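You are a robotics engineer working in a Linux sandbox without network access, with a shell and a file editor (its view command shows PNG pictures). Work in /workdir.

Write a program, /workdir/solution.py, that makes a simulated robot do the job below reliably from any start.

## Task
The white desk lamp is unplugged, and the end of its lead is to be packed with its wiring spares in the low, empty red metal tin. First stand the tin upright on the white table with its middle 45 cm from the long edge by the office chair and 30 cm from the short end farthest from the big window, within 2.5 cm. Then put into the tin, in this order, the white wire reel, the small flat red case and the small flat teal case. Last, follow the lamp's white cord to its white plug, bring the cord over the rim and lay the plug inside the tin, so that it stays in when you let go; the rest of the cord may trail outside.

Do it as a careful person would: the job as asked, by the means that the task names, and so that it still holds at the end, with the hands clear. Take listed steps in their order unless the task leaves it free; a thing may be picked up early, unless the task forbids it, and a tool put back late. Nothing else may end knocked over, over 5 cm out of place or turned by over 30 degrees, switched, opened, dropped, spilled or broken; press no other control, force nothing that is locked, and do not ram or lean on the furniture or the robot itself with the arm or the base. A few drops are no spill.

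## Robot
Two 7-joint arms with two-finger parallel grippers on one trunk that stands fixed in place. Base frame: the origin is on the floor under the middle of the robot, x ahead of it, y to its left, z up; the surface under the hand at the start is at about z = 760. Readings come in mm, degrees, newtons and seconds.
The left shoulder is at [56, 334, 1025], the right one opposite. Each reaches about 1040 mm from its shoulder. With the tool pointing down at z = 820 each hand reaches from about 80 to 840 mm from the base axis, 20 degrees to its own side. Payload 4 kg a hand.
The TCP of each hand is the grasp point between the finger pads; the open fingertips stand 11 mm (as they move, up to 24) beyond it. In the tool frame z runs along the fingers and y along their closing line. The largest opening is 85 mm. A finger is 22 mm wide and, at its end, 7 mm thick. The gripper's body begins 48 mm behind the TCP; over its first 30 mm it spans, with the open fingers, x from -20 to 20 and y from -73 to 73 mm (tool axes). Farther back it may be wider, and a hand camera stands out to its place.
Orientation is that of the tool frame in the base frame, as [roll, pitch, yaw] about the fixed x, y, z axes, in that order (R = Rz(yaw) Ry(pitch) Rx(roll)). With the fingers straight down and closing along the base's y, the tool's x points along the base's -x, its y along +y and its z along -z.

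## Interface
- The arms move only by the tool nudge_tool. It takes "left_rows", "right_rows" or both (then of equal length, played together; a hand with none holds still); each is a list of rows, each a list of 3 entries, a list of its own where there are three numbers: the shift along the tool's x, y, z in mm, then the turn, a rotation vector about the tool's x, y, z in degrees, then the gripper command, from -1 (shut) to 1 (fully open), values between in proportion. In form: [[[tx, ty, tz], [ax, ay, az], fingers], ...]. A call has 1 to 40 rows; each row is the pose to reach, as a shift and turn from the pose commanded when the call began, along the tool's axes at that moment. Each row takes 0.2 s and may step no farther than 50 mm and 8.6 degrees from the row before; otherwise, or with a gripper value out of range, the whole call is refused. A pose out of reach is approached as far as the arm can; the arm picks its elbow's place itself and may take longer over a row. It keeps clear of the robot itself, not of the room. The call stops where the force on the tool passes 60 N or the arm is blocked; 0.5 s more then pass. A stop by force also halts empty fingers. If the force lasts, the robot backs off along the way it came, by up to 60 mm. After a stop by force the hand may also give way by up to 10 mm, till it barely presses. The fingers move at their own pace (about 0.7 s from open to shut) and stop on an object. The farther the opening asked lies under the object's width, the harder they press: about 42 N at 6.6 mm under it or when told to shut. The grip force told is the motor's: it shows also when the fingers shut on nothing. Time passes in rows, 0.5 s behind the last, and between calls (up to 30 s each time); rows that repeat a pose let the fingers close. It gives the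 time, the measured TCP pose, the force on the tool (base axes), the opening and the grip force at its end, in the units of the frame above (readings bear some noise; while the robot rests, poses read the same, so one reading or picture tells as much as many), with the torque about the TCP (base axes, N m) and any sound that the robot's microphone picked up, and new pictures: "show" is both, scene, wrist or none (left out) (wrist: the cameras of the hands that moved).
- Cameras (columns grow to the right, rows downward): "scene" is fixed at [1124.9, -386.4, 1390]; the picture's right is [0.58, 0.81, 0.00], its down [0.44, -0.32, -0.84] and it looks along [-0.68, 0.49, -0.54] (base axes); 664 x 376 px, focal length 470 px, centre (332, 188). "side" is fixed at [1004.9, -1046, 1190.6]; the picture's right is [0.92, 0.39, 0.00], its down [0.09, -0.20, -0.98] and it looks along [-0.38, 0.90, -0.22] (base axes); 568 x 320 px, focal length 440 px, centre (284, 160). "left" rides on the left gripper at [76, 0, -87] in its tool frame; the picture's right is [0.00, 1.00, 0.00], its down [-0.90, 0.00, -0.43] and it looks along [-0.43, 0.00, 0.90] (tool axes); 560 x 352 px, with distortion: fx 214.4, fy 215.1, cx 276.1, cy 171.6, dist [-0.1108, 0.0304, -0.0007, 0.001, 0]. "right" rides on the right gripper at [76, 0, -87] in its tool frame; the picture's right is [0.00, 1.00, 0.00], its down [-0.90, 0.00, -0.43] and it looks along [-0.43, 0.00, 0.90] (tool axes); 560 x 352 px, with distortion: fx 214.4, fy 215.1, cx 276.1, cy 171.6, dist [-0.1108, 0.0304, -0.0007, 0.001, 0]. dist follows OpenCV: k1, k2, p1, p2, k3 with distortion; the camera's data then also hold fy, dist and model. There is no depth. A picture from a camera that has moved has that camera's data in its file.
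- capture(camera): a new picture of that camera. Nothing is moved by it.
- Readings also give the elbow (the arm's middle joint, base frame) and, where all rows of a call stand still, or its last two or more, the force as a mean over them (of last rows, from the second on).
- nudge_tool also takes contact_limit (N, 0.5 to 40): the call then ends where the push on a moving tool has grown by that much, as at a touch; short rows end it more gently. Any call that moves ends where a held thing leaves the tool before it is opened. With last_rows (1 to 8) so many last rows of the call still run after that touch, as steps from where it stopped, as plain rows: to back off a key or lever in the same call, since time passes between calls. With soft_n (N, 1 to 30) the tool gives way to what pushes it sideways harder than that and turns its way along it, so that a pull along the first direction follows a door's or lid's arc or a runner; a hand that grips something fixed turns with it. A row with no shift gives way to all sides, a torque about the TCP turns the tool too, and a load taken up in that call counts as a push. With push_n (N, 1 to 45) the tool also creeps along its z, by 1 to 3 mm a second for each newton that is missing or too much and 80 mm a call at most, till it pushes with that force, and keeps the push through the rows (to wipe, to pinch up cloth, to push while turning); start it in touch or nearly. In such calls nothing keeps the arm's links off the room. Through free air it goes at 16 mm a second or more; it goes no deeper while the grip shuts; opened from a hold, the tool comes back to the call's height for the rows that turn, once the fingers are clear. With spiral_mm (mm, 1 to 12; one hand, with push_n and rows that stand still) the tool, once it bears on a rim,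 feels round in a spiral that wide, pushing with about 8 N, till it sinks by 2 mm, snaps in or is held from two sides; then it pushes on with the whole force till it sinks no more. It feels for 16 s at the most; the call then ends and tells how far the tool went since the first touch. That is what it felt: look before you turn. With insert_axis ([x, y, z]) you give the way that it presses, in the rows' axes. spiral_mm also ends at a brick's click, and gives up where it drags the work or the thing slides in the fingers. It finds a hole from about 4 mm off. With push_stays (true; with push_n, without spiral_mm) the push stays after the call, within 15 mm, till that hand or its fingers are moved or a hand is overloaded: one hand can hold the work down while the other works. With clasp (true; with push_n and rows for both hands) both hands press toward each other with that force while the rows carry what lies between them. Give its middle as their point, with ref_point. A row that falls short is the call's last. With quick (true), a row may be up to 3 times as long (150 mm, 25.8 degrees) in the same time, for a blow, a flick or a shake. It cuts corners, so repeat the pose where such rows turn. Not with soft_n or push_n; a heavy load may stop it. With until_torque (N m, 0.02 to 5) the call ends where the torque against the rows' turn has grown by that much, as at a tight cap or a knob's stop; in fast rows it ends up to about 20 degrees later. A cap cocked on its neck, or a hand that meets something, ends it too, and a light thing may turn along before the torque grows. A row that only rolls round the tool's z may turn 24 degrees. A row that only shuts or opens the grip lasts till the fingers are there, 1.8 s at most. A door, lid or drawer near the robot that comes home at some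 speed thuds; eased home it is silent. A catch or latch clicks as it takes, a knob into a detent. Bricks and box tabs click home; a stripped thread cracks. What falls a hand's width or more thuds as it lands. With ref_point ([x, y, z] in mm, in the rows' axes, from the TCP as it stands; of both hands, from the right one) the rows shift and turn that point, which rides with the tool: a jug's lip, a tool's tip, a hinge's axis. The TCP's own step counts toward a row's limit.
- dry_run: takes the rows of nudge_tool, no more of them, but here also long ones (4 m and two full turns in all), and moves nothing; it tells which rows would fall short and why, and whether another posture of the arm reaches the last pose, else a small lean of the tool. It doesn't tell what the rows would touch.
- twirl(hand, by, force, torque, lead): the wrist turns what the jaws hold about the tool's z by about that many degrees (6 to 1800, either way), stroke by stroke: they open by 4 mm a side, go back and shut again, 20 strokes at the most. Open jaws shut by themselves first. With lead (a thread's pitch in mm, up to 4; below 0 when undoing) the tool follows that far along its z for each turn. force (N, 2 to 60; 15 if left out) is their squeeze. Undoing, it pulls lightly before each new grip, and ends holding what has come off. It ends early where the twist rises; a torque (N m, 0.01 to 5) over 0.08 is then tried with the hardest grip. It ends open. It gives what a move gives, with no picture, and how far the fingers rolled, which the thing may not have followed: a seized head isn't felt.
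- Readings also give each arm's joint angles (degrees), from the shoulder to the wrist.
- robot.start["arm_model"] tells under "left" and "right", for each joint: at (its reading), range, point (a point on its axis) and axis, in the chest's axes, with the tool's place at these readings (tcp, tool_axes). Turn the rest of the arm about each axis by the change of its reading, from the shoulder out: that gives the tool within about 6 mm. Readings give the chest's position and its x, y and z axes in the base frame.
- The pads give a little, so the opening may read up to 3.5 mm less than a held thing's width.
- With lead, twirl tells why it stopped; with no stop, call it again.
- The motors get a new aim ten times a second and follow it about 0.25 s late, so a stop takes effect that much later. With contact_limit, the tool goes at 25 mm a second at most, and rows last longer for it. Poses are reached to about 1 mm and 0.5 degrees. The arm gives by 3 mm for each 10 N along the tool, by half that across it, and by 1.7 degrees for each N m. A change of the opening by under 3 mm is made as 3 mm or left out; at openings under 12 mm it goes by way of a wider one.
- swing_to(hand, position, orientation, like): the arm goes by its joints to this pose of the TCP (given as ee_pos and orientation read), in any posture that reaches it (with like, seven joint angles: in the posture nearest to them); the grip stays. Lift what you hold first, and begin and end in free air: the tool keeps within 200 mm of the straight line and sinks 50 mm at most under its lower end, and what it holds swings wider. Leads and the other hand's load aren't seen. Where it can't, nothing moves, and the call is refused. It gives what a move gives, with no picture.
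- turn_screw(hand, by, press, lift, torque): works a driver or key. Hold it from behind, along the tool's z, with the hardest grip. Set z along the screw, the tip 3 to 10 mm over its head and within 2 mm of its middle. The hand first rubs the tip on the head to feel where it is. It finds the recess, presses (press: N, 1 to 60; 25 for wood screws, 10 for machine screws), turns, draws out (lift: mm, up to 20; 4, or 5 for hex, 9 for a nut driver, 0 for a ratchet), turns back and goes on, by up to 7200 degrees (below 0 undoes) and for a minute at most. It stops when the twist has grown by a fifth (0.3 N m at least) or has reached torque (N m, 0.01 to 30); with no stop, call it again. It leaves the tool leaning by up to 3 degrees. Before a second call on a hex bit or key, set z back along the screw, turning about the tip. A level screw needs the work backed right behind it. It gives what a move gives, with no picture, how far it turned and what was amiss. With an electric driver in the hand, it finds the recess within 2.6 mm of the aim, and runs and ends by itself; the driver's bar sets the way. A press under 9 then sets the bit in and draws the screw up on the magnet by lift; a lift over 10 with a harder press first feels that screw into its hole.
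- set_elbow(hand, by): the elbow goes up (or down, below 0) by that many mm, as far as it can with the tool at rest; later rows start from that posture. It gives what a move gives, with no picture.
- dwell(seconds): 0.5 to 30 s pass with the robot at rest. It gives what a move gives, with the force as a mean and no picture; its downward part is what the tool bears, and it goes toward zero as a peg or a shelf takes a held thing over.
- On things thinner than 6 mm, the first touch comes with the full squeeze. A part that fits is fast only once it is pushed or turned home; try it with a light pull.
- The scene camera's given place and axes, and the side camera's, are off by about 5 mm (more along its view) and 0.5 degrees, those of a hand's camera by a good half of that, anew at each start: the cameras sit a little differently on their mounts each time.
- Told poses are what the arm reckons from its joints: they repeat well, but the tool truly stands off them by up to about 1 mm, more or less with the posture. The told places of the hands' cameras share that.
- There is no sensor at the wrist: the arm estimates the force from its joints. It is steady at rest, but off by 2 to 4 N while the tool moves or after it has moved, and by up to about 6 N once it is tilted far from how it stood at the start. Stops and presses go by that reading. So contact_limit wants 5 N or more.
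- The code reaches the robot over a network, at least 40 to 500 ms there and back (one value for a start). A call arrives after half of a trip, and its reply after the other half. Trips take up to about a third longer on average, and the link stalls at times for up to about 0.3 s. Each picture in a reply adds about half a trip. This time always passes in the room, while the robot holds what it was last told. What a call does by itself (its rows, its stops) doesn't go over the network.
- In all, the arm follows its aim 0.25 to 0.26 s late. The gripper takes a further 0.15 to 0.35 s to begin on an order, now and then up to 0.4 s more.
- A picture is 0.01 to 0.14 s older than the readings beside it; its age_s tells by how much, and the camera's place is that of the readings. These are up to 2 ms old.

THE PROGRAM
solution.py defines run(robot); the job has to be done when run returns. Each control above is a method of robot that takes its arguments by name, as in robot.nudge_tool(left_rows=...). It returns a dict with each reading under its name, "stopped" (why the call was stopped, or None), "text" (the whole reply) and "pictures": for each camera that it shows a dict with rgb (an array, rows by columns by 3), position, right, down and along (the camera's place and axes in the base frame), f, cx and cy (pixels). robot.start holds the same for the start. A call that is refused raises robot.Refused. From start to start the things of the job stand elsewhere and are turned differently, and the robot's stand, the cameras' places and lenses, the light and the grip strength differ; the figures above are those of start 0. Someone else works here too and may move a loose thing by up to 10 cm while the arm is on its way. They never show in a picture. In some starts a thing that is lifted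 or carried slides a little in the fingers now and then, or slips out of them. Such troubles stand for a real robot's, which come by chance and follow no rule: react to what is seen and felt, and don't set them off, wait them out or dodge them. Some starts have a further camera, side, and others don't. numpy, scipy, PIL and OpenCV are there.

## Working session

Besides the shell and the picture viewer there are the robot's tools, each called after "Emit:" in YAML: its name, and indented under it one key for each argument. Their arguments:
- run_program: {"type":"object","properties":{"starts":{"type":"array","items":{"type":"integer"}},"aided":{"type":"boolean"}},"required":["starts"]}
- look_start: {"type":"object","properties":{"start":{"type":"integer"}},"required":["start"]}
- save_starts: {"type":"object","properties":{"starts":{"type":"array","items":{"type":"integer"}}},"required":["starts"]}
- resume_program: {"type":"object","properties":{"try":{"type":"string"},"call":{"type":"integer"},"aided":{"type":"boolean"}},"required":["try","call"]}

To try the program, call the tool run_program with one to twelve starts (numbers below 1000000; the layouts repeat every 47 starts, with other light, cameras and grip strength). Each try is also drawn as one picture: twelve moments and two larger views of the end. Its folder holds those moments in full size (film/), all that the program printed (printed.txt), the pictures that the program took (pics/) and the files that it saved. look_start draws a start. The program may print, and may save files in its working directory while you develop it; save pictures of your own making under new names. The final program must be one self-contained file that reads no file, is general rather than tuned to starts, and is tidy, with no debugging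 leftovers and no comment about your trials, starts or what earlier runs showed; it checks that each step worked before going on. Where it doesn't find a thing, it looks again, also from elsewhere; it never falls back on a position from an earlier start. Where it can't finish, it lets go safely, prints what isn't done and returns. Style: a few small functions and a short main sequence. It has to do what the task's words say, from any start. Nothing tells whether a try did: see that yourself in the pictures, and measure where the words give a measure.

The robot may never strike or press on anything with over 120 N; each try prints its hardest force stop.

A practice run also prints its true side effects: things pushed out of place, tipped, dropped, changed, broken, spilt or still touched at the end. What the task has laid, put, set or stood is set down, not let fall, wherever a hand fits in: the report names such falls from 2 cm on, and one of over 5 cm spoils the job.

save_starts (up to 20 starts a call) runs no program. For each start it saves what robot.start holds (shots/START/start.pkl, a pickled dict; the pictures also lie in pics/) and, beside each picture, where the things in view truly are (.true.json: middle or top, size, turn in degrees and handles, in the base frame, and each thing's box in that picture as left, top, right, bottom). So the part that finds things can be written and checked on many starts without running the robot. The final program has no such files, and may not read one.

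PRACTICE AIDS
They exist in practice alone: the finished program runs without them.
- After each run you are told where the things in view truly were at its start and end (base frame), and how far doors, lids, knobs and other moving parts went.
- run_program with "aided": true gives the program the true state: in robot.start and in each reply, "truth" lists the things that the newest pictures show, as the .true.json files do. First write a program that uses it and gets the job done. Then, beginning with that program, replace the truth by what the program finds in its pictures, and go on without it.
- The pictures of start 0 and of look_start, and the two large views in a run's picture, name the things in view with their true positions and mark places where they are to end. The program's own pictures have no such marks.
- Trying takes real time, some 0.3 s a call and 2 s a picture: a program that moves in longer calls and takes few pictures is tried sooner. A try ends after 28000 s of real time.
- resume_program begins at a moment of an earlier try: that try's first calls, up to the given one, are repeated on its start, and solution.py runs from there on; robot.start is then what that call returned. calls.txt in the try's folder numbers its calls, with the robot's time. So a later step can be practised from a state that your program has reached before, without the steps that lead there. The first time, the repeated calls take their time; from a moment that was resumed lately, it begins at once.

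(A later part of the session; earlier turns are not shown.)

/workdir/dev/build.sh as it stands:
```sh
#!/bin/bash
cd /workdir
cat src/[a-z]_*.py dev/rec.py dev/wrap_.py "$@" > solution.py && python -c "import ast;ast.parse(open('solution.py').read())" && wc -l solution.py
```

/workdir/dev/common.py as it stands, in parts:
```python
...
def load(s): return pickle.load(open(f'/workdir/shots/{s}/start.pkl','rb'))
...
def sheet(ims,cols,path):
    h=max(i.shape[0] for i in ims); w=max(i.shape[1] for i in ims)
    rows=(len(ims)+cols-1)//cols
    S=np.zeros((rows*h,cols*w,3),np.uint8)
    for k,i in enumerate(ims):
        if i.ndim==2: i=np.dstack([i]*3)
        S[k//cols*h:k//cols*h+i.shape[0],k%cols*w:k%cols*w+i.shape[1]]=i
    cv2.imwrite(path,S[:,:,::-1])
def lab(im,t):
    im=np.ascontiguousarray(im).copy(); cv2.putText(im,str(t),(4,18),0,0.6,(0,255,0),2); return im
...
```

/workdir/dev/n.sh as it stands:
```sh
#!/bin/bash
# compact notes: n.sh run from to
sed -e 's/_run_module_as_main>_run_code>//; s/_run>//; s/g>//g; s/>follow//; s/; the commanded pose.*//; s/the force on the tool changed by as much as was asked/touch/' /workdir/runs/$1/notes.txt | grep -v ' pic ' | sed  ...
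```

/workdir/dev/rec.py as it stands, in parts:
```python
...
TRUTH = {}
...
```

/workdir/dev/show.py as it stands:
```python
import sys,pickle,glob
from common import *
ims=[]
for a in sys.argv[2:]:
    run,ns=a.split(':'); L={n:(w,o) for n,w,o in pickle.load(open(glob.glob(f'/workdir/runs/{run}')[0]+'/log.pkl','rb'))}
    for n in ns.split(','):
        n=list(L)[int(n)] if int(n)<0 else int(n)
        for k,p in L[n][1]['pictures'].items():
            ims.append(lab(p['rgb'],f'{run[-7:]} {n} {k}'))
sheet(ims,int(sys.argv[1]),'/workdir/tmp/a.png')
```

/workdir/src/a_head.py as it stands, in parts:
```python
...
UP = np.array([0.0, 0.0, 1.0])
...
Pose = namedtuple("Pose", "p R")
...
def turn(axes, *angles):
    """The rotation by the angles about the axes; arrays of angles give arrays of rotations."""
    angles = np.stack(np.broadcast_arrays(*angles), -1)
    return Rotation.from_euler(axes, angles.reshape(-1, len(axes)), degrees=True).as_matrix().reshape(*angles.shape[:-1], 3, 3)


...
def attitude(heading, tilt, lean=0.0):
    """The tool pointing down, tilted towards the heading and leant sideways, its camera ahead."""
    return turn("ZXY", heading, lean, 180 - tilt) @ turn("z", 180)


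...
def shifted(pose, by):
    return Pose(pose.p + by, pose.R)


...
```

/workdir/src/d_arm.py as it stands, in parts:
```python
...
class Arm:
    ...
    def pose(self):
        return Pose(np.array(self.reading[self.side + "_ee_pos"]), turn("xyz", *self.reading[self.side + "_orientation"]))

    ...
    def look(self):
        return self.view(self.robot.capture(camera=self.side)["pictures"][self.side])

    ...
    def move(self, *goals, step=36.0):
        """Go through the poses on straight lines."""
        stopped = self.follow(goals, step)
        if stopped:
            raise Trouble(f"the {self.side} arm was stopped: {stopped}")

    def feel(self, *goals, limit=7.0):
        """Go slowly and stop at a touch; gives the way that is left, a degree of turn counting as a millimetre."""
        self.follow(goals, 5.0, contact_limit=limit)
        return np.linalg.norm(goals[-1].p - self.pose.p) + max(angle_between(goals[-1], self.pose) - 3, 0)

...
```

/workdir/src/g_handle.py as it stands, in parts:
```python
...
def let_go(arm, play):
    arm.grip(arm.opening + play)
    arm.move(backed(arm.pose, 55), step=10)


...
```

View /workdir/tmp/b.png

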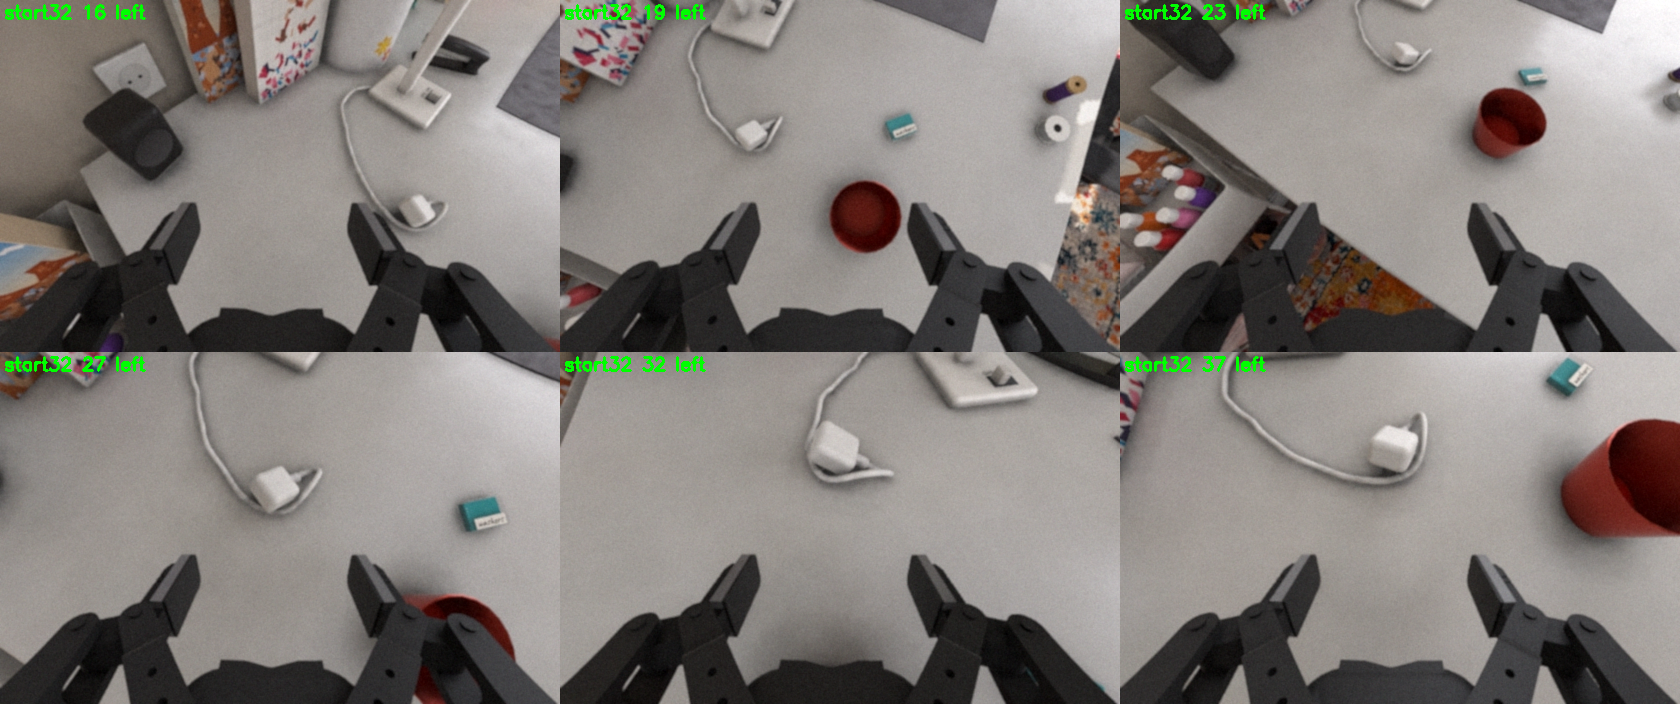

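View /workdir/tmp/a.png

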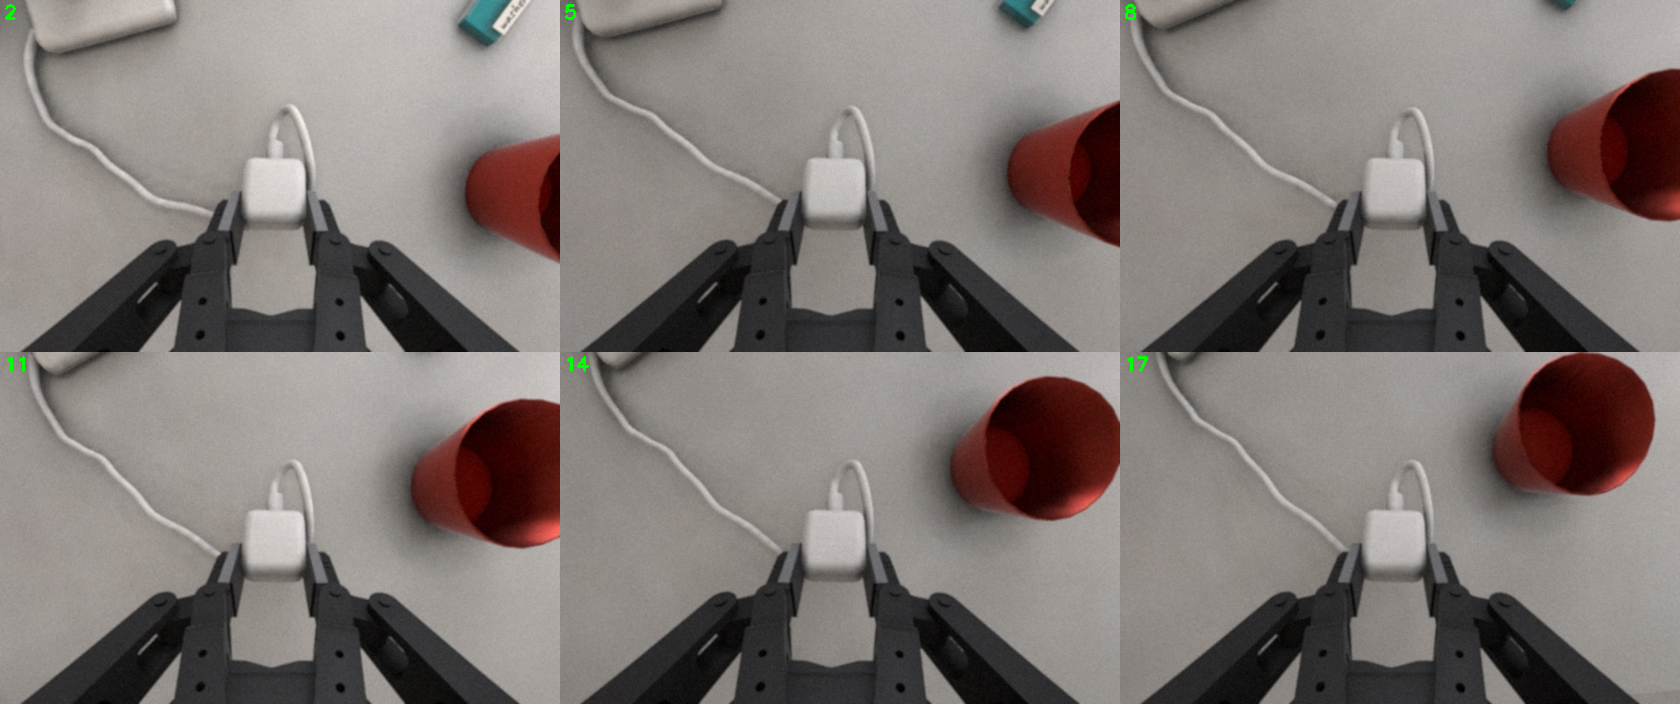

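```bash
cd /workdir/dev; ./n.sh 016_start32 | grep -n -A42 '>> lay_plug' | sed -n '1,200p' | grep -v 'look_at' | cut -c1-200 | head -60; python - <<'E'
import pickle
L=pickle.load(open('/workdir/runs/016_start32/log.pkl','rb'))
print([(n,w[-25:]) for n,w,o in L if 160<n<235])
E
```

```text
186:>> lay_plug
196-   plug [158.6 598.3  26.1] boot -64.1 pitch -25.2 roll 0.0 up 0.9 score 229.2
197->> plan_move plug
198-   plan ('left', 60, 6.5, [283.0, 451.0, 66.0], 'mark', -2.7) side askew 0 tip -5,-4 tilt 1 lean -0 twist 105 gap 30 BERTH yaw -15 dip -15 roll -0 tilt 9 lean 0 twist 51 strain 13
199-163 lay_plutake>travel>move l t 312.2 [758.0, 280.9, 878.1] [179.9, 1.5, -109.2] F [-0.1, 0.4, -0.1] w 84.7 0.0 [5, 66, 0, 26, 1, 88, 105] 1196  
200-confirm_plug 2.5 [-1.3 -0.8  0. ]
201-165 attempt>lay_plutake>grip l t 314.3 [757.8, 280.4, 877.8] [179.9, 1.4, -109.1] F [-0.2, 0.0, -0.1] w 60.0 0.0 [5, 66, 0, 26, 1, 88, 105] 1197  
202-166 attempt>lay_plutake>move l t 315.4 [758.3, 280.9, 855.8] [-179.8, 1.2, -109.1] F [-1.0, -0.2, -0.5] w 60.0 0.0 [4, 66, 0, 30, 1, 84, 105] 1196  
203-167 attempt>lay_plutake>feel l t 318.0 [758.8, 281.2, 813.0] [-179.9, 1.1, -109.1] F [-0.7, 0.1, 0.4] w 60.0 0.0 [4, 68, 0, 33, 1, 78, 104] 1183  
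204-169 attempt>lay_plutake>grip l t 320.7 [758.7, 281.5, 813.6] [-179.8, 1.2, -109.1] F [-1.0, 0.2, 2.6] w 36.1 35.0 [4, 68, 0, 33, 1, 78, 104] 1184  
205-170 attempt>lay_plutake>move l t 322.3 [758.8, 281.9, 843.3] [-179.8, 1.1, -109.1] F [-0.7, 1.4, -2.0] w 36.1 35.2 [4, 67, 0, 31, 1, 82, 105] 1192  
206-171 lay_plulower_plutravel>move l t 323.6 [759.1, 281.4, 900.0] [-179.8, 1.1, -109.1] F [-1.1, 0.1, -0.8] w 36.1 35.2 [4, 66, 0, 22, 1, 92, 105] 1197  
207-172 lay_plulower_plutravel>move l t 325.8 [737.0, 93.7, 899.9] [180.0, -9.1, -70.8] F [0.4, 1.2, -2.2] w 36.1 35.9 [16, 63, 0, 30, -7, 82, 55] 1218  
208-173 lay_plulower_plutravel>move l t 326.8 [736.4, 94.3, 887.3] [179.9, -9.0, -70.9] F [0.4, -0.4, -1.3] w 36.1 35.6 [17, 63, 3, 32, -10, 81, 57] 1217  
209-   fit tin 1 102 [753.3  66. ]
210-175 attempt>lay_plulower_plumove l t 328.3 [737.6, 92.5, 884.5] [-180.0, -8.7, -70.4] F [-0.7, -0.1, -0.9] w 36.1 35.5 [17, 63, 3, 31, -10, 81, 56] 1214  
211-176 attempt>lay_plulower_plufeel l t 330.7 [737.9, 92.9, 856.4] [-179.9, -9.0, -70.5] F [0.4, 0.1, 1.3] w 36.1 35.2 [17, 64, 3, 35, -10, 76, 57] 1210 stopped in row 8 (left hand): touch
212-short 11.6 predicted 62.8
213-178 attempt>lay_plulower_plumove l t 332.2 [737.7, 93.0, 857.2] [180.0, -9.0, -70.5] F [0.6, -0.1, 0.5] w 36.1 35.3 [17, 64, 3, 35, -10, 76, 57] 1210  
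214-179 attempt>lay_plulower_plulet_go>grip l t 333.7 [737.8, 93.0, 857.1] [180.0, -9.0, -70.5] F [0.9, 0.3, -0.1] w 44.1 0.3 [17, 64, 3, 35, -10, 76, 57] 1210  
215-180 lay_plulower_plulet_go>move l t 335.7 [735.3, 101.2, 911.7] [180.0, -9.0, -70.4] F [0.0, -0.2, -0.3] w 44.1 0.0 [16, 61, 3, 30, -10, 83, 56] 1226  
216->> inspect_tin
217->> check_tin
219-   fit tin 1 109 [752.6  66.6]
--
231:>> lay_plug
232->> inspect_tin
233->> check_tin
235-   fit tin 1 107 [752.1  68. ]
245-   plug in tin [-14.9   6.1  71.3] body [-9.9  9.3 78.8] cord [ 0.9 -0.2 -0.5] top [0.5 0.3 0.8] 168.1
246->> plan_move plug
247-   plan ('left', 66, 13.1, [283.0, 452.0, 66.0], 'mark', -23.5) side askew 25 tip 5,4 tilt 16 lean 3 twist 22 gap 18 BERTH yaw 0 dip -15 roll 0 tilt 33 lean 0 twist 36 strain 29
248-207 lay_plutake>travel>move l t 402.5 [744.0, 95.5, 921.7] [177.3, -15.8, -41.9] F [-0.4, -0.8, -0.7] w 84.7 0.1 [23, 55, 24, 46, -32, 71, 39] 1263  
249-confirm_plug 2.5 [ 2.5 -0.4  0. ]
250-209 attempt>lay_plutake>grip l t 404.6 [744.1, 95.8, 921.9] [177.3, -15.9, -42.0] F [-0.9, -0.8, -0.6] w 66.1 0.1 [23, 55, 24, 46, -32, 72, 39] 1263  
251-210 attempt>lay_plutake>move l t 405.7 [746.7, 91.0, 899.0] [177.3, -15.4, -42.0] F [-0.7, -0.9, -0.5] w 66.1 0.0 [23, 57, 24, 45, -32, 70, 39] 1251  
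252-211 attempt>lay_plutake>feel l t 408.3 [755.5, 82.2, 858.6] [177.3, -15.3, -41.5] F [-1.5, -0.5, -0.2] w 66.1 0.1 [23, 61, 23, 45, -32, 67, 39] 1228  
253-213 attempt>lay_plutake>grip l t 411.0 [755.0, 82.5, 858.2] [177.3, -15.4, -41.5] F [-0.4, -1.4, -0.5] w 36.5 35.8 [23, 61, 23, 45, -32, 66, 39] 1229  
254-214 attempt>lay_plutake>move l t 413.3 [754.5, 82.0, 887.2] [177.3, -15.4, -41.5] F [-0.1, 0.4, -2.8] w 36.5 35.9 [23, 59, 23, 43, -32, 70, 38] 1238  
255-215 lay_plulower_plutravel>move l t 414.4 [754.6, 82.3, 900.0] [177.3, -15.3, -41.6] F [-0.1, 0.4, -2.6] w 36.5 35.4 [23, 59, 23, 41, -31, 72, 37] 1241  
256-216 lay_plulower_plutravel>move l t 415.9 [736.5, 90.9, 901.2] [179.9, -33.1, -55.5] F [-1.4, -0.7, -2.7] w 36.5 35.4 [14, 48, 10, 70, -44, 46, 73] 1307  
257-217 lay_plulower_plutravel>move l t 416.9 [735.7, 91.9, 880.6] [179.8, -33.0, -55.4] F [-1.3, -0.1, -0.1] w 36.5 35.4 [14, 49, 8, 72, -45, 44, 75] 1299  
258-   fit tin 1 56 [766.4  66.1]
259-   fit tin 3 26 [784.   69.6]
260-TROUBLE the tin isn't as it was last seen
261-219 attempt>recover>set_down>travel>move l t 419.6 [731.4, 275.2, 825.3] [179.9, -33.0, -79.4] F [-1.4, -0.9, -0.9] w 36.1 34.2 [-9, 61, 2, 55, -38, 68, 106] 1226  
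262-220 attempt>recover>set_down>feel l t 421.4 [731.5, 277.1, 815.4] [179.9, -33.0, -79.8] F [-1.8, -1.4, 0.1] w 36.1 34.5 [-9, 62, 2, 55, -38, 68, 106] 1219 stopped in row 5 (left hand): touch
263-221 attempt>recover>set_down>let_go>grip l t 423.0 [731.5, 275.4, 815.2] [179.9, -33.0, -79.8] F [-1.5, -1.5, -1.0] w 54.0 0.1 [-9, 62, 2, 55, -38, 68, 106] 1220  
264-222 attempt>recover>set_down>let_go>move l t 424.9 [726.6, 305.5, 862.4] [-180.0, -33.0, -79.9] F [-1.2, -1.8, -1.5] w 54.0 0.2 [-12, 59, 2, 53, -36, 73, 105] 1240  
265->> stand_tin
268-   fit tin 1 45 [788.5 141.2]
271-   fit tin 1 72 [776.8 129.4]
272->> plan_move tin
273-   plan ('left', 20, 0.0, [300.0, 450.0, 0.0], 'mark', 21.8) 
[(162, 'inspect_plug>look_at>look'), (164, 'empt>g>lay_plug>take>look'), (168, 'empt>g>lay_plug>take>look'), (174, '>lay_plug>lower_plug>look'), (177, '>lay_plug>lower_plug>look'), (182, '>g>check_tin>look_at>look'), (186, '>inspect_tin>look_at>look'), (193, '>inspect_tin>look_at>look'), (195, '>g>check_tin>look_at>look'), (199, '>inspect_tin>look_at>look'), (206, '>inspect_tin>look_at>look'), (208, 'empt>g>lay_plug>take>look'), (212, 'empt>g>lay_plug>take>look'), (218, '>lay_plug>lower_plug>look'), (225, 'where>search>look_at>look'), (228, 'where>search>look_at>look'), (232, 'mpt>g>stand_tin>take>look')]
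```

```bash
cd /workdir/dev; python - <<'E'
import glob,cv2,numpy as np
from common import *
ims=[]
for d in sorted(glob.glob('/workdir/runs/01[3456]_*'),key=lambda s:(s[-11:-8] if 0 else s)):
    fs=sorted(glob.glob(d+'/film/*.png'))
    a=cv2.imread(fs[0])[...,::-1].astype(float); b=cv2.imread(fs[-1])[...,::-1].astype(float)
    a=cv2.resize(a,b.shape[1::-1])
    m=np.dstack([a.mean(2),b.mean(2),b.mean(2)]).astype(np.uint8)[120:400,300:640]
    ims.append(lab(cv2.resize(m,(238,196)),d.split('/')[-1].replace('_start',' ')))
sheet(ims,8,'/workdir/tmp/a.png')
E
```

```text
(no output)
```

View /workdir/tmp/a.png

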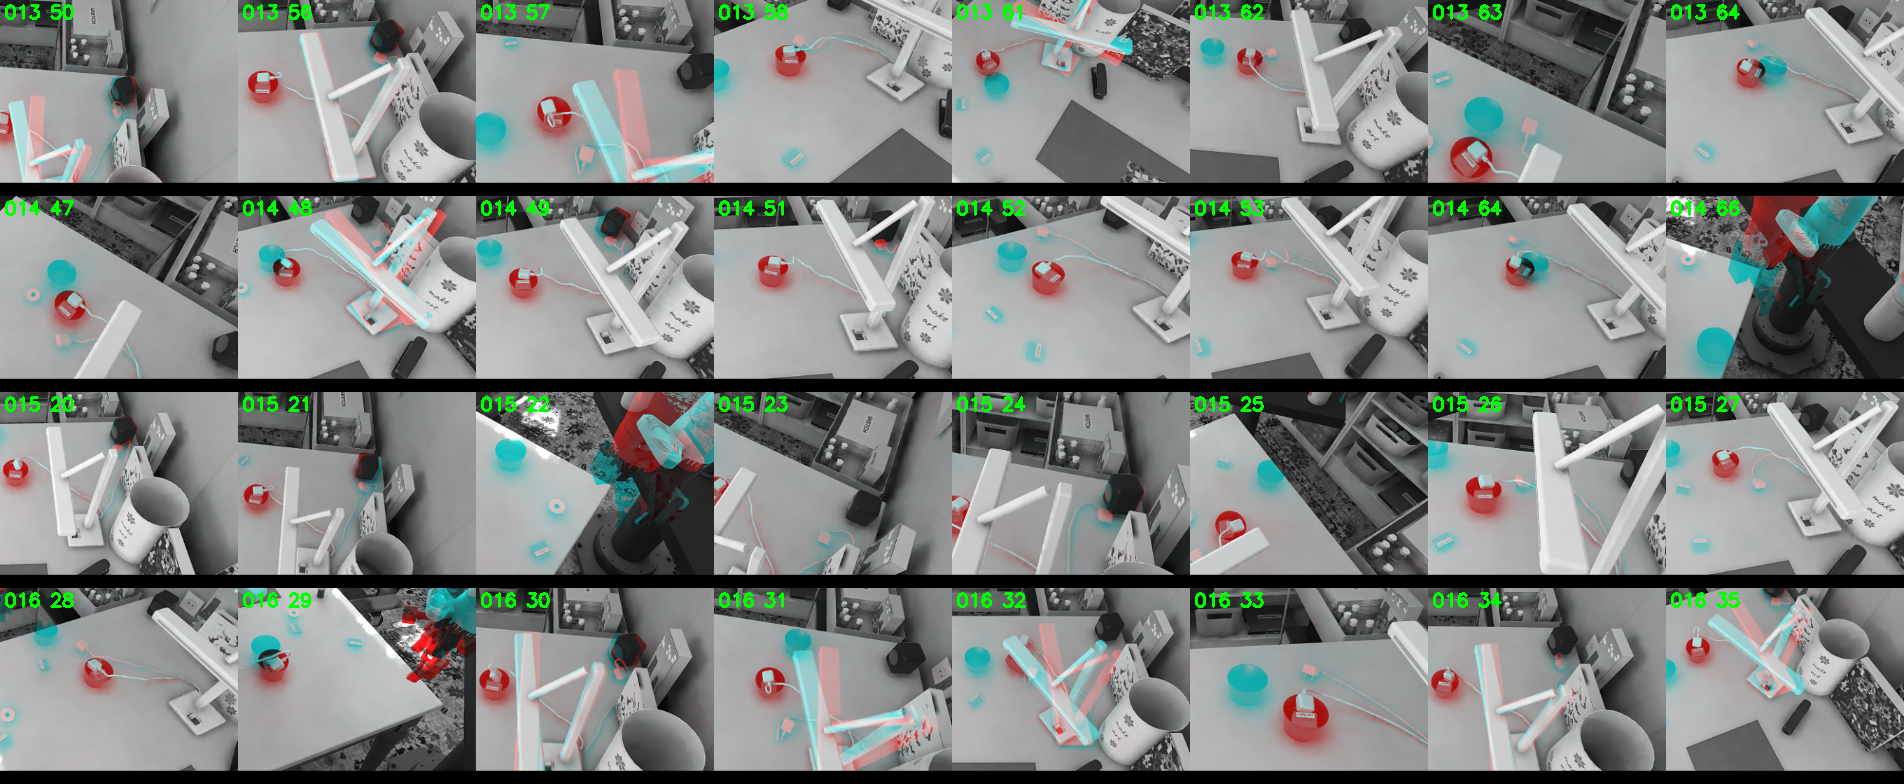

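```bash
cd /workdir/dev; python show.py 3 016_start32:174,199,206,212,218,225; python - <<'E'
import cv2
im=cv2.imread('/workdir/runs/016_start33/film.png'); print(im.shape)
cv2.imwrite('/workdir/tmp/b.png',cv2.resize(im[600:,:640],None,fx=2,fy=2,interpolation=cv2.INTER_CUBIC))
E
```

```text
(1000, 1280, 3)
```

View /workdir/tmp/a.png

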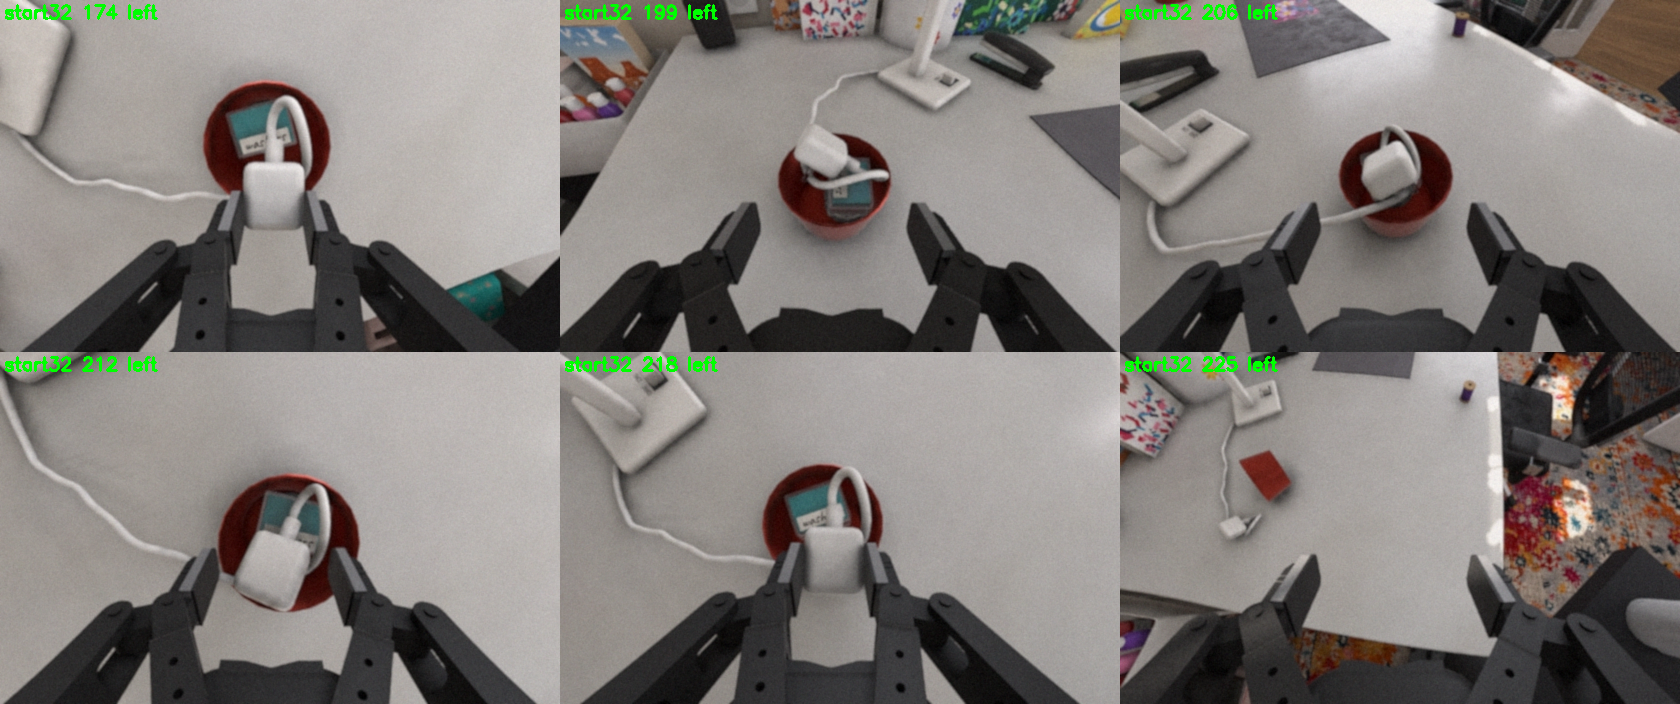

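View /workdir/tmp/b.png

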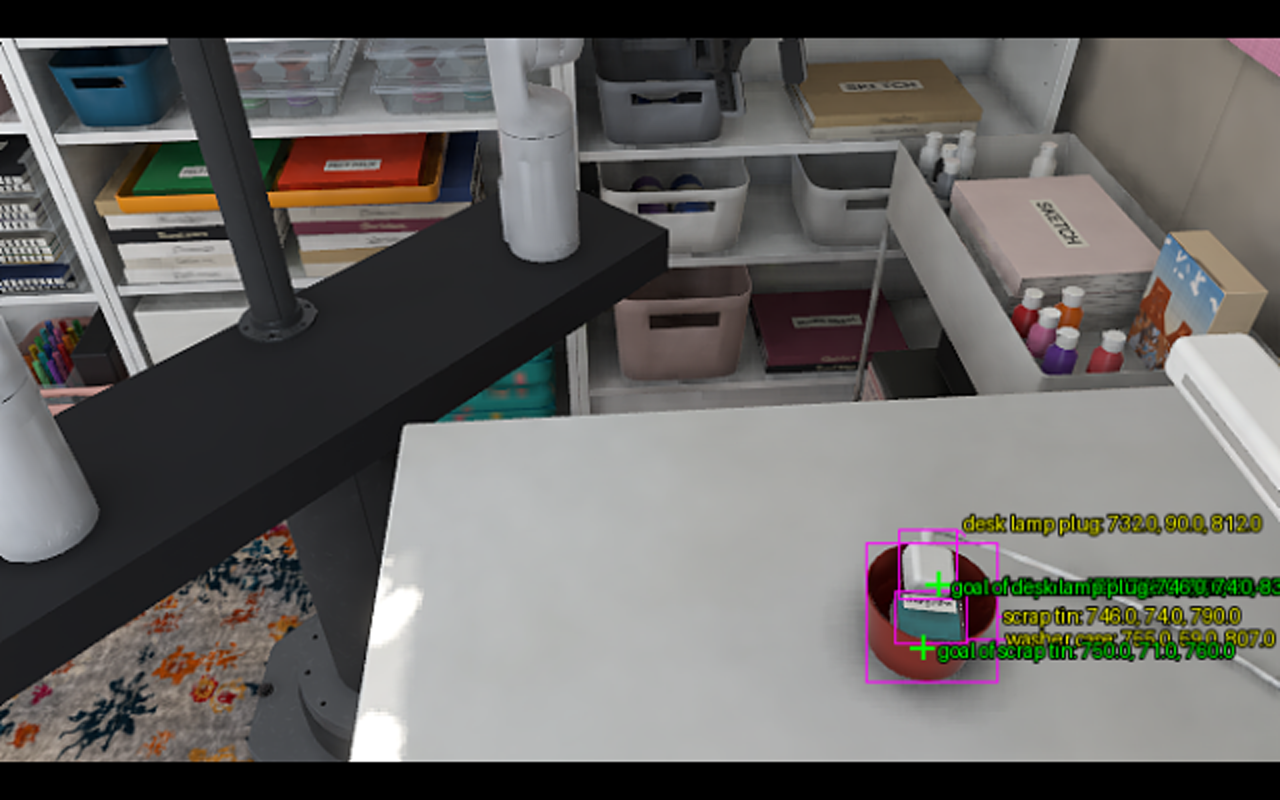

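```bash
cd /workdir; python - <<'E'
import pickle
s=pickle.load(open('shots/0/start.pkl','rb'))
m=s['arm_model']['left']
for j in (m['joints'] if 'joints' in m else m): print(j if isinstance(j,dict) else (j,m[j]))
E
cat > dev/res3.py <<'E'
def RESUME(robot):
    arm = Arm(robot, "left"); arm.asked = 0
    def snap():
        robot.capture(camera="scene"); arm.look()
        print(arm.pose.p.round(), arm.reading["left_ft_force"], round(arm.reading["left_joint angles"][6]), *[(n, TRUTH[n]["centre"], TRUTH[n].get("yaw"), TRUTH[n].get("tilt")) for n in TRUTH if n in ("plug", "desk lamp")])
    p = np.array([800., 160, 850])
    arm.move(Pose(p, attitude(-57, 0))); snap()
    for h in (-102, -147, -190):
        arm.move(Pose(p, attitude(h, 0))); snap()
    arm.feel(Pose(p - 60 * UP, arm.pose.R)); let_go(arm, 25); snap()
    arm.asked = 85
    arm.move(shifted(arm.pose, 30 * UP)); 
    arm.move(Pose(np.array([760., 160, 900]), attitude(-100, 0)), Pose(np.array([740., 160, 900]), attitude(-10, 25))); snap()
E
dev/build.sh dev/res3.py
```

```text
('at', [-42.31, 30.25, -97.27, 83.7, 30.38, 99.07, 129.19])
('range', [[-175.0, 175.0], [-126.0, 126.0], [-175.0, 175.0], [2.0, 145.0], [-175.0, 175.0], [-117.0, 117.0], [-175.0, 175.0]])
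('point', [[60.0, 330.0, -128.4], [56.4, 334.0, 0.0], [130.5, 410.0, 181.7], [204.3, 478.3, 366.7], [329.8, 315.8, 402.8], [395.8, 234.6, 419.6], [395.7, 234.4, 252.1]])
('axis', [[0.0, 0.0, -1.0], [-0.6732, 0.7395, 0.0], [0.3725, 0.3391, 0.8638], [0.7189, 0.4833, -0.4997], [0.6242, -0.7651, 0.1581], [0.7748, 0.6322, -0.0003], [0.0001, -0.0006, -1.0]])
('slides', [False, False, False, False, False, False, False])
('tcp', [395.7, 234.3, 110.1])
('tool_axes', [[-1.0, -0.0003, -0.0001], [-0.0003, 1.0, -0.0006], [0.0001, -0.0006, -1.0]])
1465 solution.py
```

Emit:
resume_program:
  try: "016_start32"
  call: 45
  aided: true

```text
start 32: the program ran to its end; ended at 116 s after 21 calls; force stops 0; side effects: desk lamp head is still touched; picture: runs/019_start32/film.png
truly, at the start (base frame, mm): scrap tin middle [661.0, 33.0, 790.0], turned 157.0 degrees; art table top top [1082.0, -474.0, 760.0], turned -45.0 degrees; wire reel middle [657.0, -347.0, 770.0], turned -141.0 degrees; clip case middle [310.0, -64.0, 767.0], turned 136.0 degrees; washer case middle [767.0, -87.0, 767.0], turned -91.0 degrees; desk lamp plug middle [842.0, 153.0, 779.0], turned 23.0 degrees
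truly, at the end (base frame, mm): scrap tin middle [661.0, 33.0, 790.0], turned 157.0 degrees; wire reel middle [657.0, -347.0, 770.0], turned -141.0 degrees; clip case middle [310.0, -64.0, 767.0], turned 136.0 degrees; washer case middle [767.0, -87.0, 767.0], turned -91.0 degrees; desk lamp plug middle [833.0, 161.0, 779.0], turned 5.0 degrees; desk lamp cord middle [930.0, 180.0, 768.0]; desk lamp head middle [965.0, 12.0, 1080.0], turned to 8.8 degrees (shut 0.0, open 70.0); desk lamp middle [1082.0, 75.0, 981.0], turned -46.0 degrees; desk lamp switch middle [1060.0, 43.0, 785.0], slid to 0.0 (shut 0.0, open 16.0); box canvas middle [1124.0, 318.0, 860.0], turned -45.0 degrees; small speaker middle [940.0, 530.0, 815.0], turned -35.0 degrees; box canvas middle [1103.0, 438.0, 910.0], turned -45.0 degrees
truly, parts that move: desk lamp head turns from 0 (shut) to 70 (open) degrees: -0 at the start, -0 to 8.8 on the way, 8.8 at the end; stapler arm turns from 0 (shut) to 9 (open) degrees: -0 at the start, -0 to -0 on the way, -0 at the end; desk lamp switch slides from 0 (shut) to 16 (open) mm: 0 at the start, 0 to 0 on the way, 0 at the end
[816. 160. 841.] [1.5, -1.2, -1.4] 47 ('plug', [818.0, 154.0, 814.0], 33.0, 42) ('desk lamp', [1082.0, 74.0, 980.0], -45.0, 0)
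[813. 160. 842.] [2.3, -0.4, -1.7] 50 ('plug', [815.0, 154.0, 814.0], 29.0, 43) ('desk lamp', [1082.0, 74.0, 980.0], -45.0, 0)
[810. 160. 842.] [1.0, -0.1, -1.9] 57 ('plug', [811.0, 154.0, 814.0], 23.0, 43) ('desk lamp', [1082.0, 74.0, 980.0], -45.0, 0)
[806. 160. 842.] [0.6, 0.0, -2.7] 67 ('plug', [807.0, 154.0, 814.0], 13.0, 44) ('desk lamp', [1082.0, 74.0, 980.0], -45.0, 0)
[796. 170. 867.] [0.0, -1.1, -1.2] 72 ('plug', [829.0, 160.0, 779.0], 4.0, 31) ('desk lamp', [1082.0, 74.0, 980.0], -45.0, 0)
[784. 167. 896.] [-0.6, -0.4, -4.2] 72 ('plug', [833.0, 161.0, 779.0], 5.0, 31) ('desk lamp', [1082.0, 75.0, 980.0], -46.0, 0)
```

```bash
cd /workdir; cat > dev/res3.py <<'E'
def RESUME(robot):
    arm = Arm(robot, "left"); arm.asked = 0
    def snap():
        robot.capture(camera="scene"); arm.look()
        print(arm.pose.p.round(), arm.reading["left_ft_force"], round(arm.reading["left_joint angles"][6]), *[(n, TRUTH[n]["centre"], TRUTH[n].get("yaw"), TRUTH[n].get("tilt")) for n in TRUTH if n in ("plug", "desk lamp")])
    p = np.array([795., 215, 840])
    R0 = arm.pose.R
    arm.move(Pose(p, R0)); snap()
    for h in (50, 100):
        arm.move(Pose(p, R0 @ turn("z", h))); snap()
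    arm.feel(Pose(p - 50 * UP, arm.pose.R)); snap(); let_go(arm, 25); snap()
    arm.asked = 85
    arm.move(Pose(np.array([740., 200, 900]), attitude(-10, 25))); snap()
E
dev/build.sh dev/res3.py
```

```text
1465 solution.py
```

Emit:
resume_program:
  try: "016_start32"
  call: 45
  aided: true

```text
start 32: the program ran to its end; ended at 116 s after 19 calls; force stops 0; side effects: none; picture: runs/020_start32/film.png
truly, at the start (base frame, mm): scrap tin middle [661.0, 33.0, 790.0], turned 157.0 degrees; art table top top [1082.0, -474.0, 760.0], turned -45.0 degrees; wire reel middle [657.0, -347.0, 770.0], turned -141.0 degrees; clip case middle [310.0, -64.0, 767.0], turned 136.0 degrees; washer case middle [767.0, -87.0, 767.0], turned -91.0 degrees; desk lamp plug middle [842.0, 153.0, 779.0], turned 23.0 degrees
truly, at the end (base frame, mm): scrap tin middle [661.0, 33.0, 790.0], turned 157.0 degrees; wire reel middle [657.0, -347.0, 770.0], turned -141.0 degrees; clip case middle [310.0, -64.0, 767.0], turned 136.0 degrees; washer case middle [767.0, -87.0, 767.0], turned -91.0 degrees; desk lamp plug middle [818.0, 203.0, 779.0], turned 2.0 degrees; desk lamp cord middle [918.0, 202.0, 768.0]; desk lamp head middle [979.0, 17.0, 1062.0], turned to -0.0 degrees (shut 0.0, open 70.0); desk lamp middle [1079.0, 75.0, 980.0], turned -41.0 degrees; small speaker middle [940.0, 530.0, 815.0], turned -35.0 degrees; box canvas middle [1124.0, 318.0, 860.0], turned -45.0 degrees; acrylic paint bottle middle [672.0, 559.0, 713.0], turned -58.0 degrees; box canvas middle [1103.0, 438.0, 910.0], turned -45.0 degrees; acrylic paint bottle middle [714.0, 587.0, 713.0], turned -74.0 degrees; acrylic paint bottle middle [640.0, 583.0, 713.0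], turned -58.0 degrees
truly, parts that move: desk lamp head turns from 0 (shut) to 70 (open) degrees: -0 at the start, -0 to -0 on the way, -0 at the end; stapler arm turns from 0 (shut) to 9 (open) degrees: -0 at the start, -0 to -0 on the way, -0 at the end; desk lamp switch slides from 0 (shut) to 16 (open) mm: 0 at the start, 0 to 0 on the way, 0 at the end
[795. 214. 841.] [2.4, -1.9, -2.2] 69 ('plug', [801.0, 205.0, 815.0], 33.0, 30) ('desk lamp', [1079.0, 75.0, 980.0], -41.0, 0)
[795. 215. 839.] [-1.1, -1.0, -1.9] 114 ('plug', [801.0, 206.0, 814.0], -14.0, 42) ('desk lamp', [1079.0, 75.0, 980.0], -41.0, 0)
[795. 214. 841.] [-0.9, -1.7, -1.1] 160 ('plug', [801.0, 205.0, 815.0], -68.0, 62) ('desk lamp', [1079.0, 75.0, 980.0], -41.0, 0)
[796. 217. 819.] [-0.3, -0.7, 2.5] 162 ('plug', [803.0, 208.0, 793.0], -68.0, 62) ('desk lamp', [1079.0, 75.0, 980.0], -41.0, 0)
[782. 234. 867.] [-0.7, -0.5, -1.5] 161 ('plug', [818.0, 203.0, 779.0], 2.0, 31) ('desk lamp', [1079.0, 75.0, 980.0], -41.0, 0)
[741. 200. 901.] [-0.2, -1.3, -1.2] 25 ('plug', [818.0, 203.0, 779.0], 2.0, 31) ('desk lamp', [1079.0, 75.0, 980.0], -41.0, 0)
```

```bash
cd /workdir/dev; cat > pics.py <<'E'
import pickle,sys,glob
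from common import *
L=pickle.load(open(glob.glob('/workdir/runs/'+sys.argv[1])[0]+'/log.pkl','rb'))
ims=[lab(cv2.resize(p['rgb'],(560,int(560*p['rgb'].shape[0]/p['rgb'].shape[1]))) if k!='left' else p['rgb'],f'{n} {k}') for n,w,o in L if n for k,p in o['pictures'].items() if k in sys.argv[3:] or len(sys.argv)<4]
ims=[np.pad(i,[(0,352-len(i)),(0,0),(0,0)]) for i in ims]
sheet(ims,int(sys.argv[2]),'/workdir/tmp/a.png')
E
python pics.py '020*' 3 left
```

```text
(no output)
```

View /workdir/tmp/a.png

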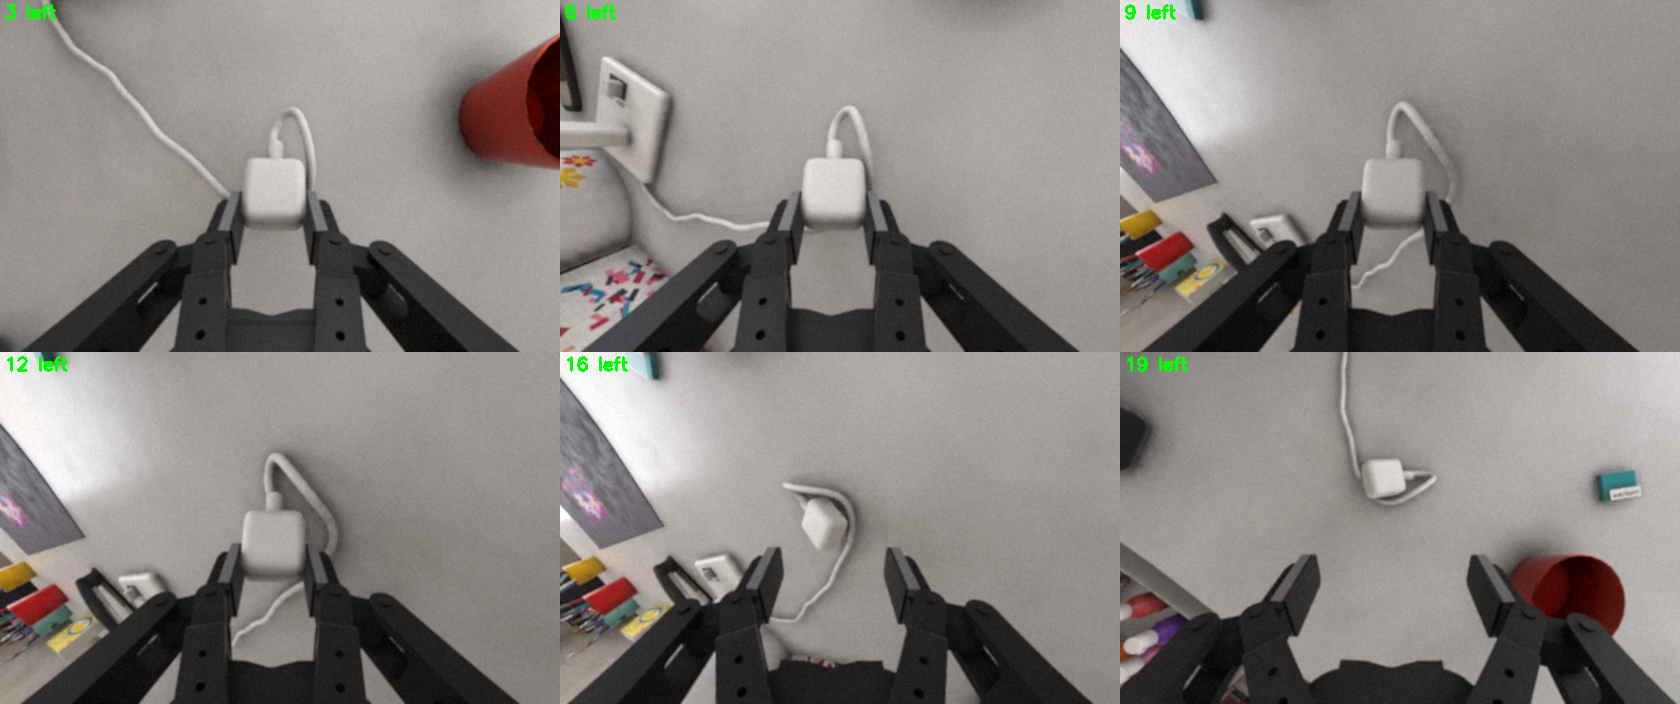

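```bash
cd /workdir; python - <<'E'
import json,glob,re,numpy as np
R=np.array([[.7071,.7071],[-.7071,.7071]])
rows={}
for s in range(20):
    T={}
    for f in glob.glob(f'shots/{s}/pics/*.true.json'):
        j=json.load(open(f))
        for t in (j if isinstance(j,list) else j.get('things',[])): T[t['name']]=t
    if 'desk lamp plug' in T and 'art table top' in T:
        goal=np.array(T['art table top']['top'][:2])+[-333,544]
        p=(np.array(T['desk lamp plug']['centre'][:2])-goal)@R+[300,450]
        l=T.get('desk lamp'); 
        print(s,p.round(),round(np.hypot(*(p-[480,760]))),T['desk lamp plug']['tilt'], l and ((np.array(l['centre'][:2])-goal)@R+[300,450]).round(), l and l['yaw'])
E
grep -h "survey plug" runs/01[56]*/notes.txt | python -c "
import sys,re,numpy as np
for i,l in enumerate(sys.stdin):
    v=np.array(re.findall(r'-?[\d.]+',l)[:2],float); print(20+i,v.round(),round(np.hypot(*(v-[480,760]))))"
```

```text
0 [393. 492.] 281 21 None None
1 [277. 866.] 229 44 None None
2 [183. 879.] 320 2 None None
3 [188. 893.] 321 43 None None
4 [183. 879.] 320 2 None None
8 [182. 879.] 321 7 None None
10 [404. 555.] 218 30 None None
11 [224. 560.] 325 17 None None
13 [183. 879.] 320 1 None None
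14 [190. 890.] 318 44 None None
15 [234. 560.] 317 22 None None
16 [137. 535.] 410 8 None None
17 [135. 513.] 424 26 None None
18 [185. 879.] 318 3 None None
20 [186. 879.] 318
21 [188. 897.] 322
22 [400. 463.] 308
23 [249. 839.] 244
24 [186. 872.] 314
25 [438. 481.] 282
26 [212. 568.] 330
27 [395. 554.] 223
28 [166. 474.] 425
29 [189. 872.] 312
30 [196. 893.] 314
31 [442. 521.] 242
32 [316. 568.] 253
33 [139. 515.] 420
34 [198. 900.] 315
35 [191. 893.] 318
```

```bash
cd /workdir; python - <<'E'
import cv2,numpy as np
a=cv2.imread('start0/pics/000_scene.png'); print(a.shape)
b=cv2.imread('runs/016_start32/film.png')[780:860,340:640]
c=cv2.imread('runs/016_start31/film.png')[600:,:640]
a=cv2.resize(a[170:376,250:664],None,fx=4,fy=4,interpolation=cv2.INTER_CUBIC); b=cv2.resize(b,None,fx=5,fy=5,interpolation=cv2.INTER_CUBIC)
W=max(a.shape[1],b.shape[1])
cv2.imwrite('tmp/a.png',np.vstack([np.pad(i,[(0,0),(0,W-i.shape[1]),(0,0)]) for i in (a,b)]))
E
```

```text
(376, 664, 3)
```

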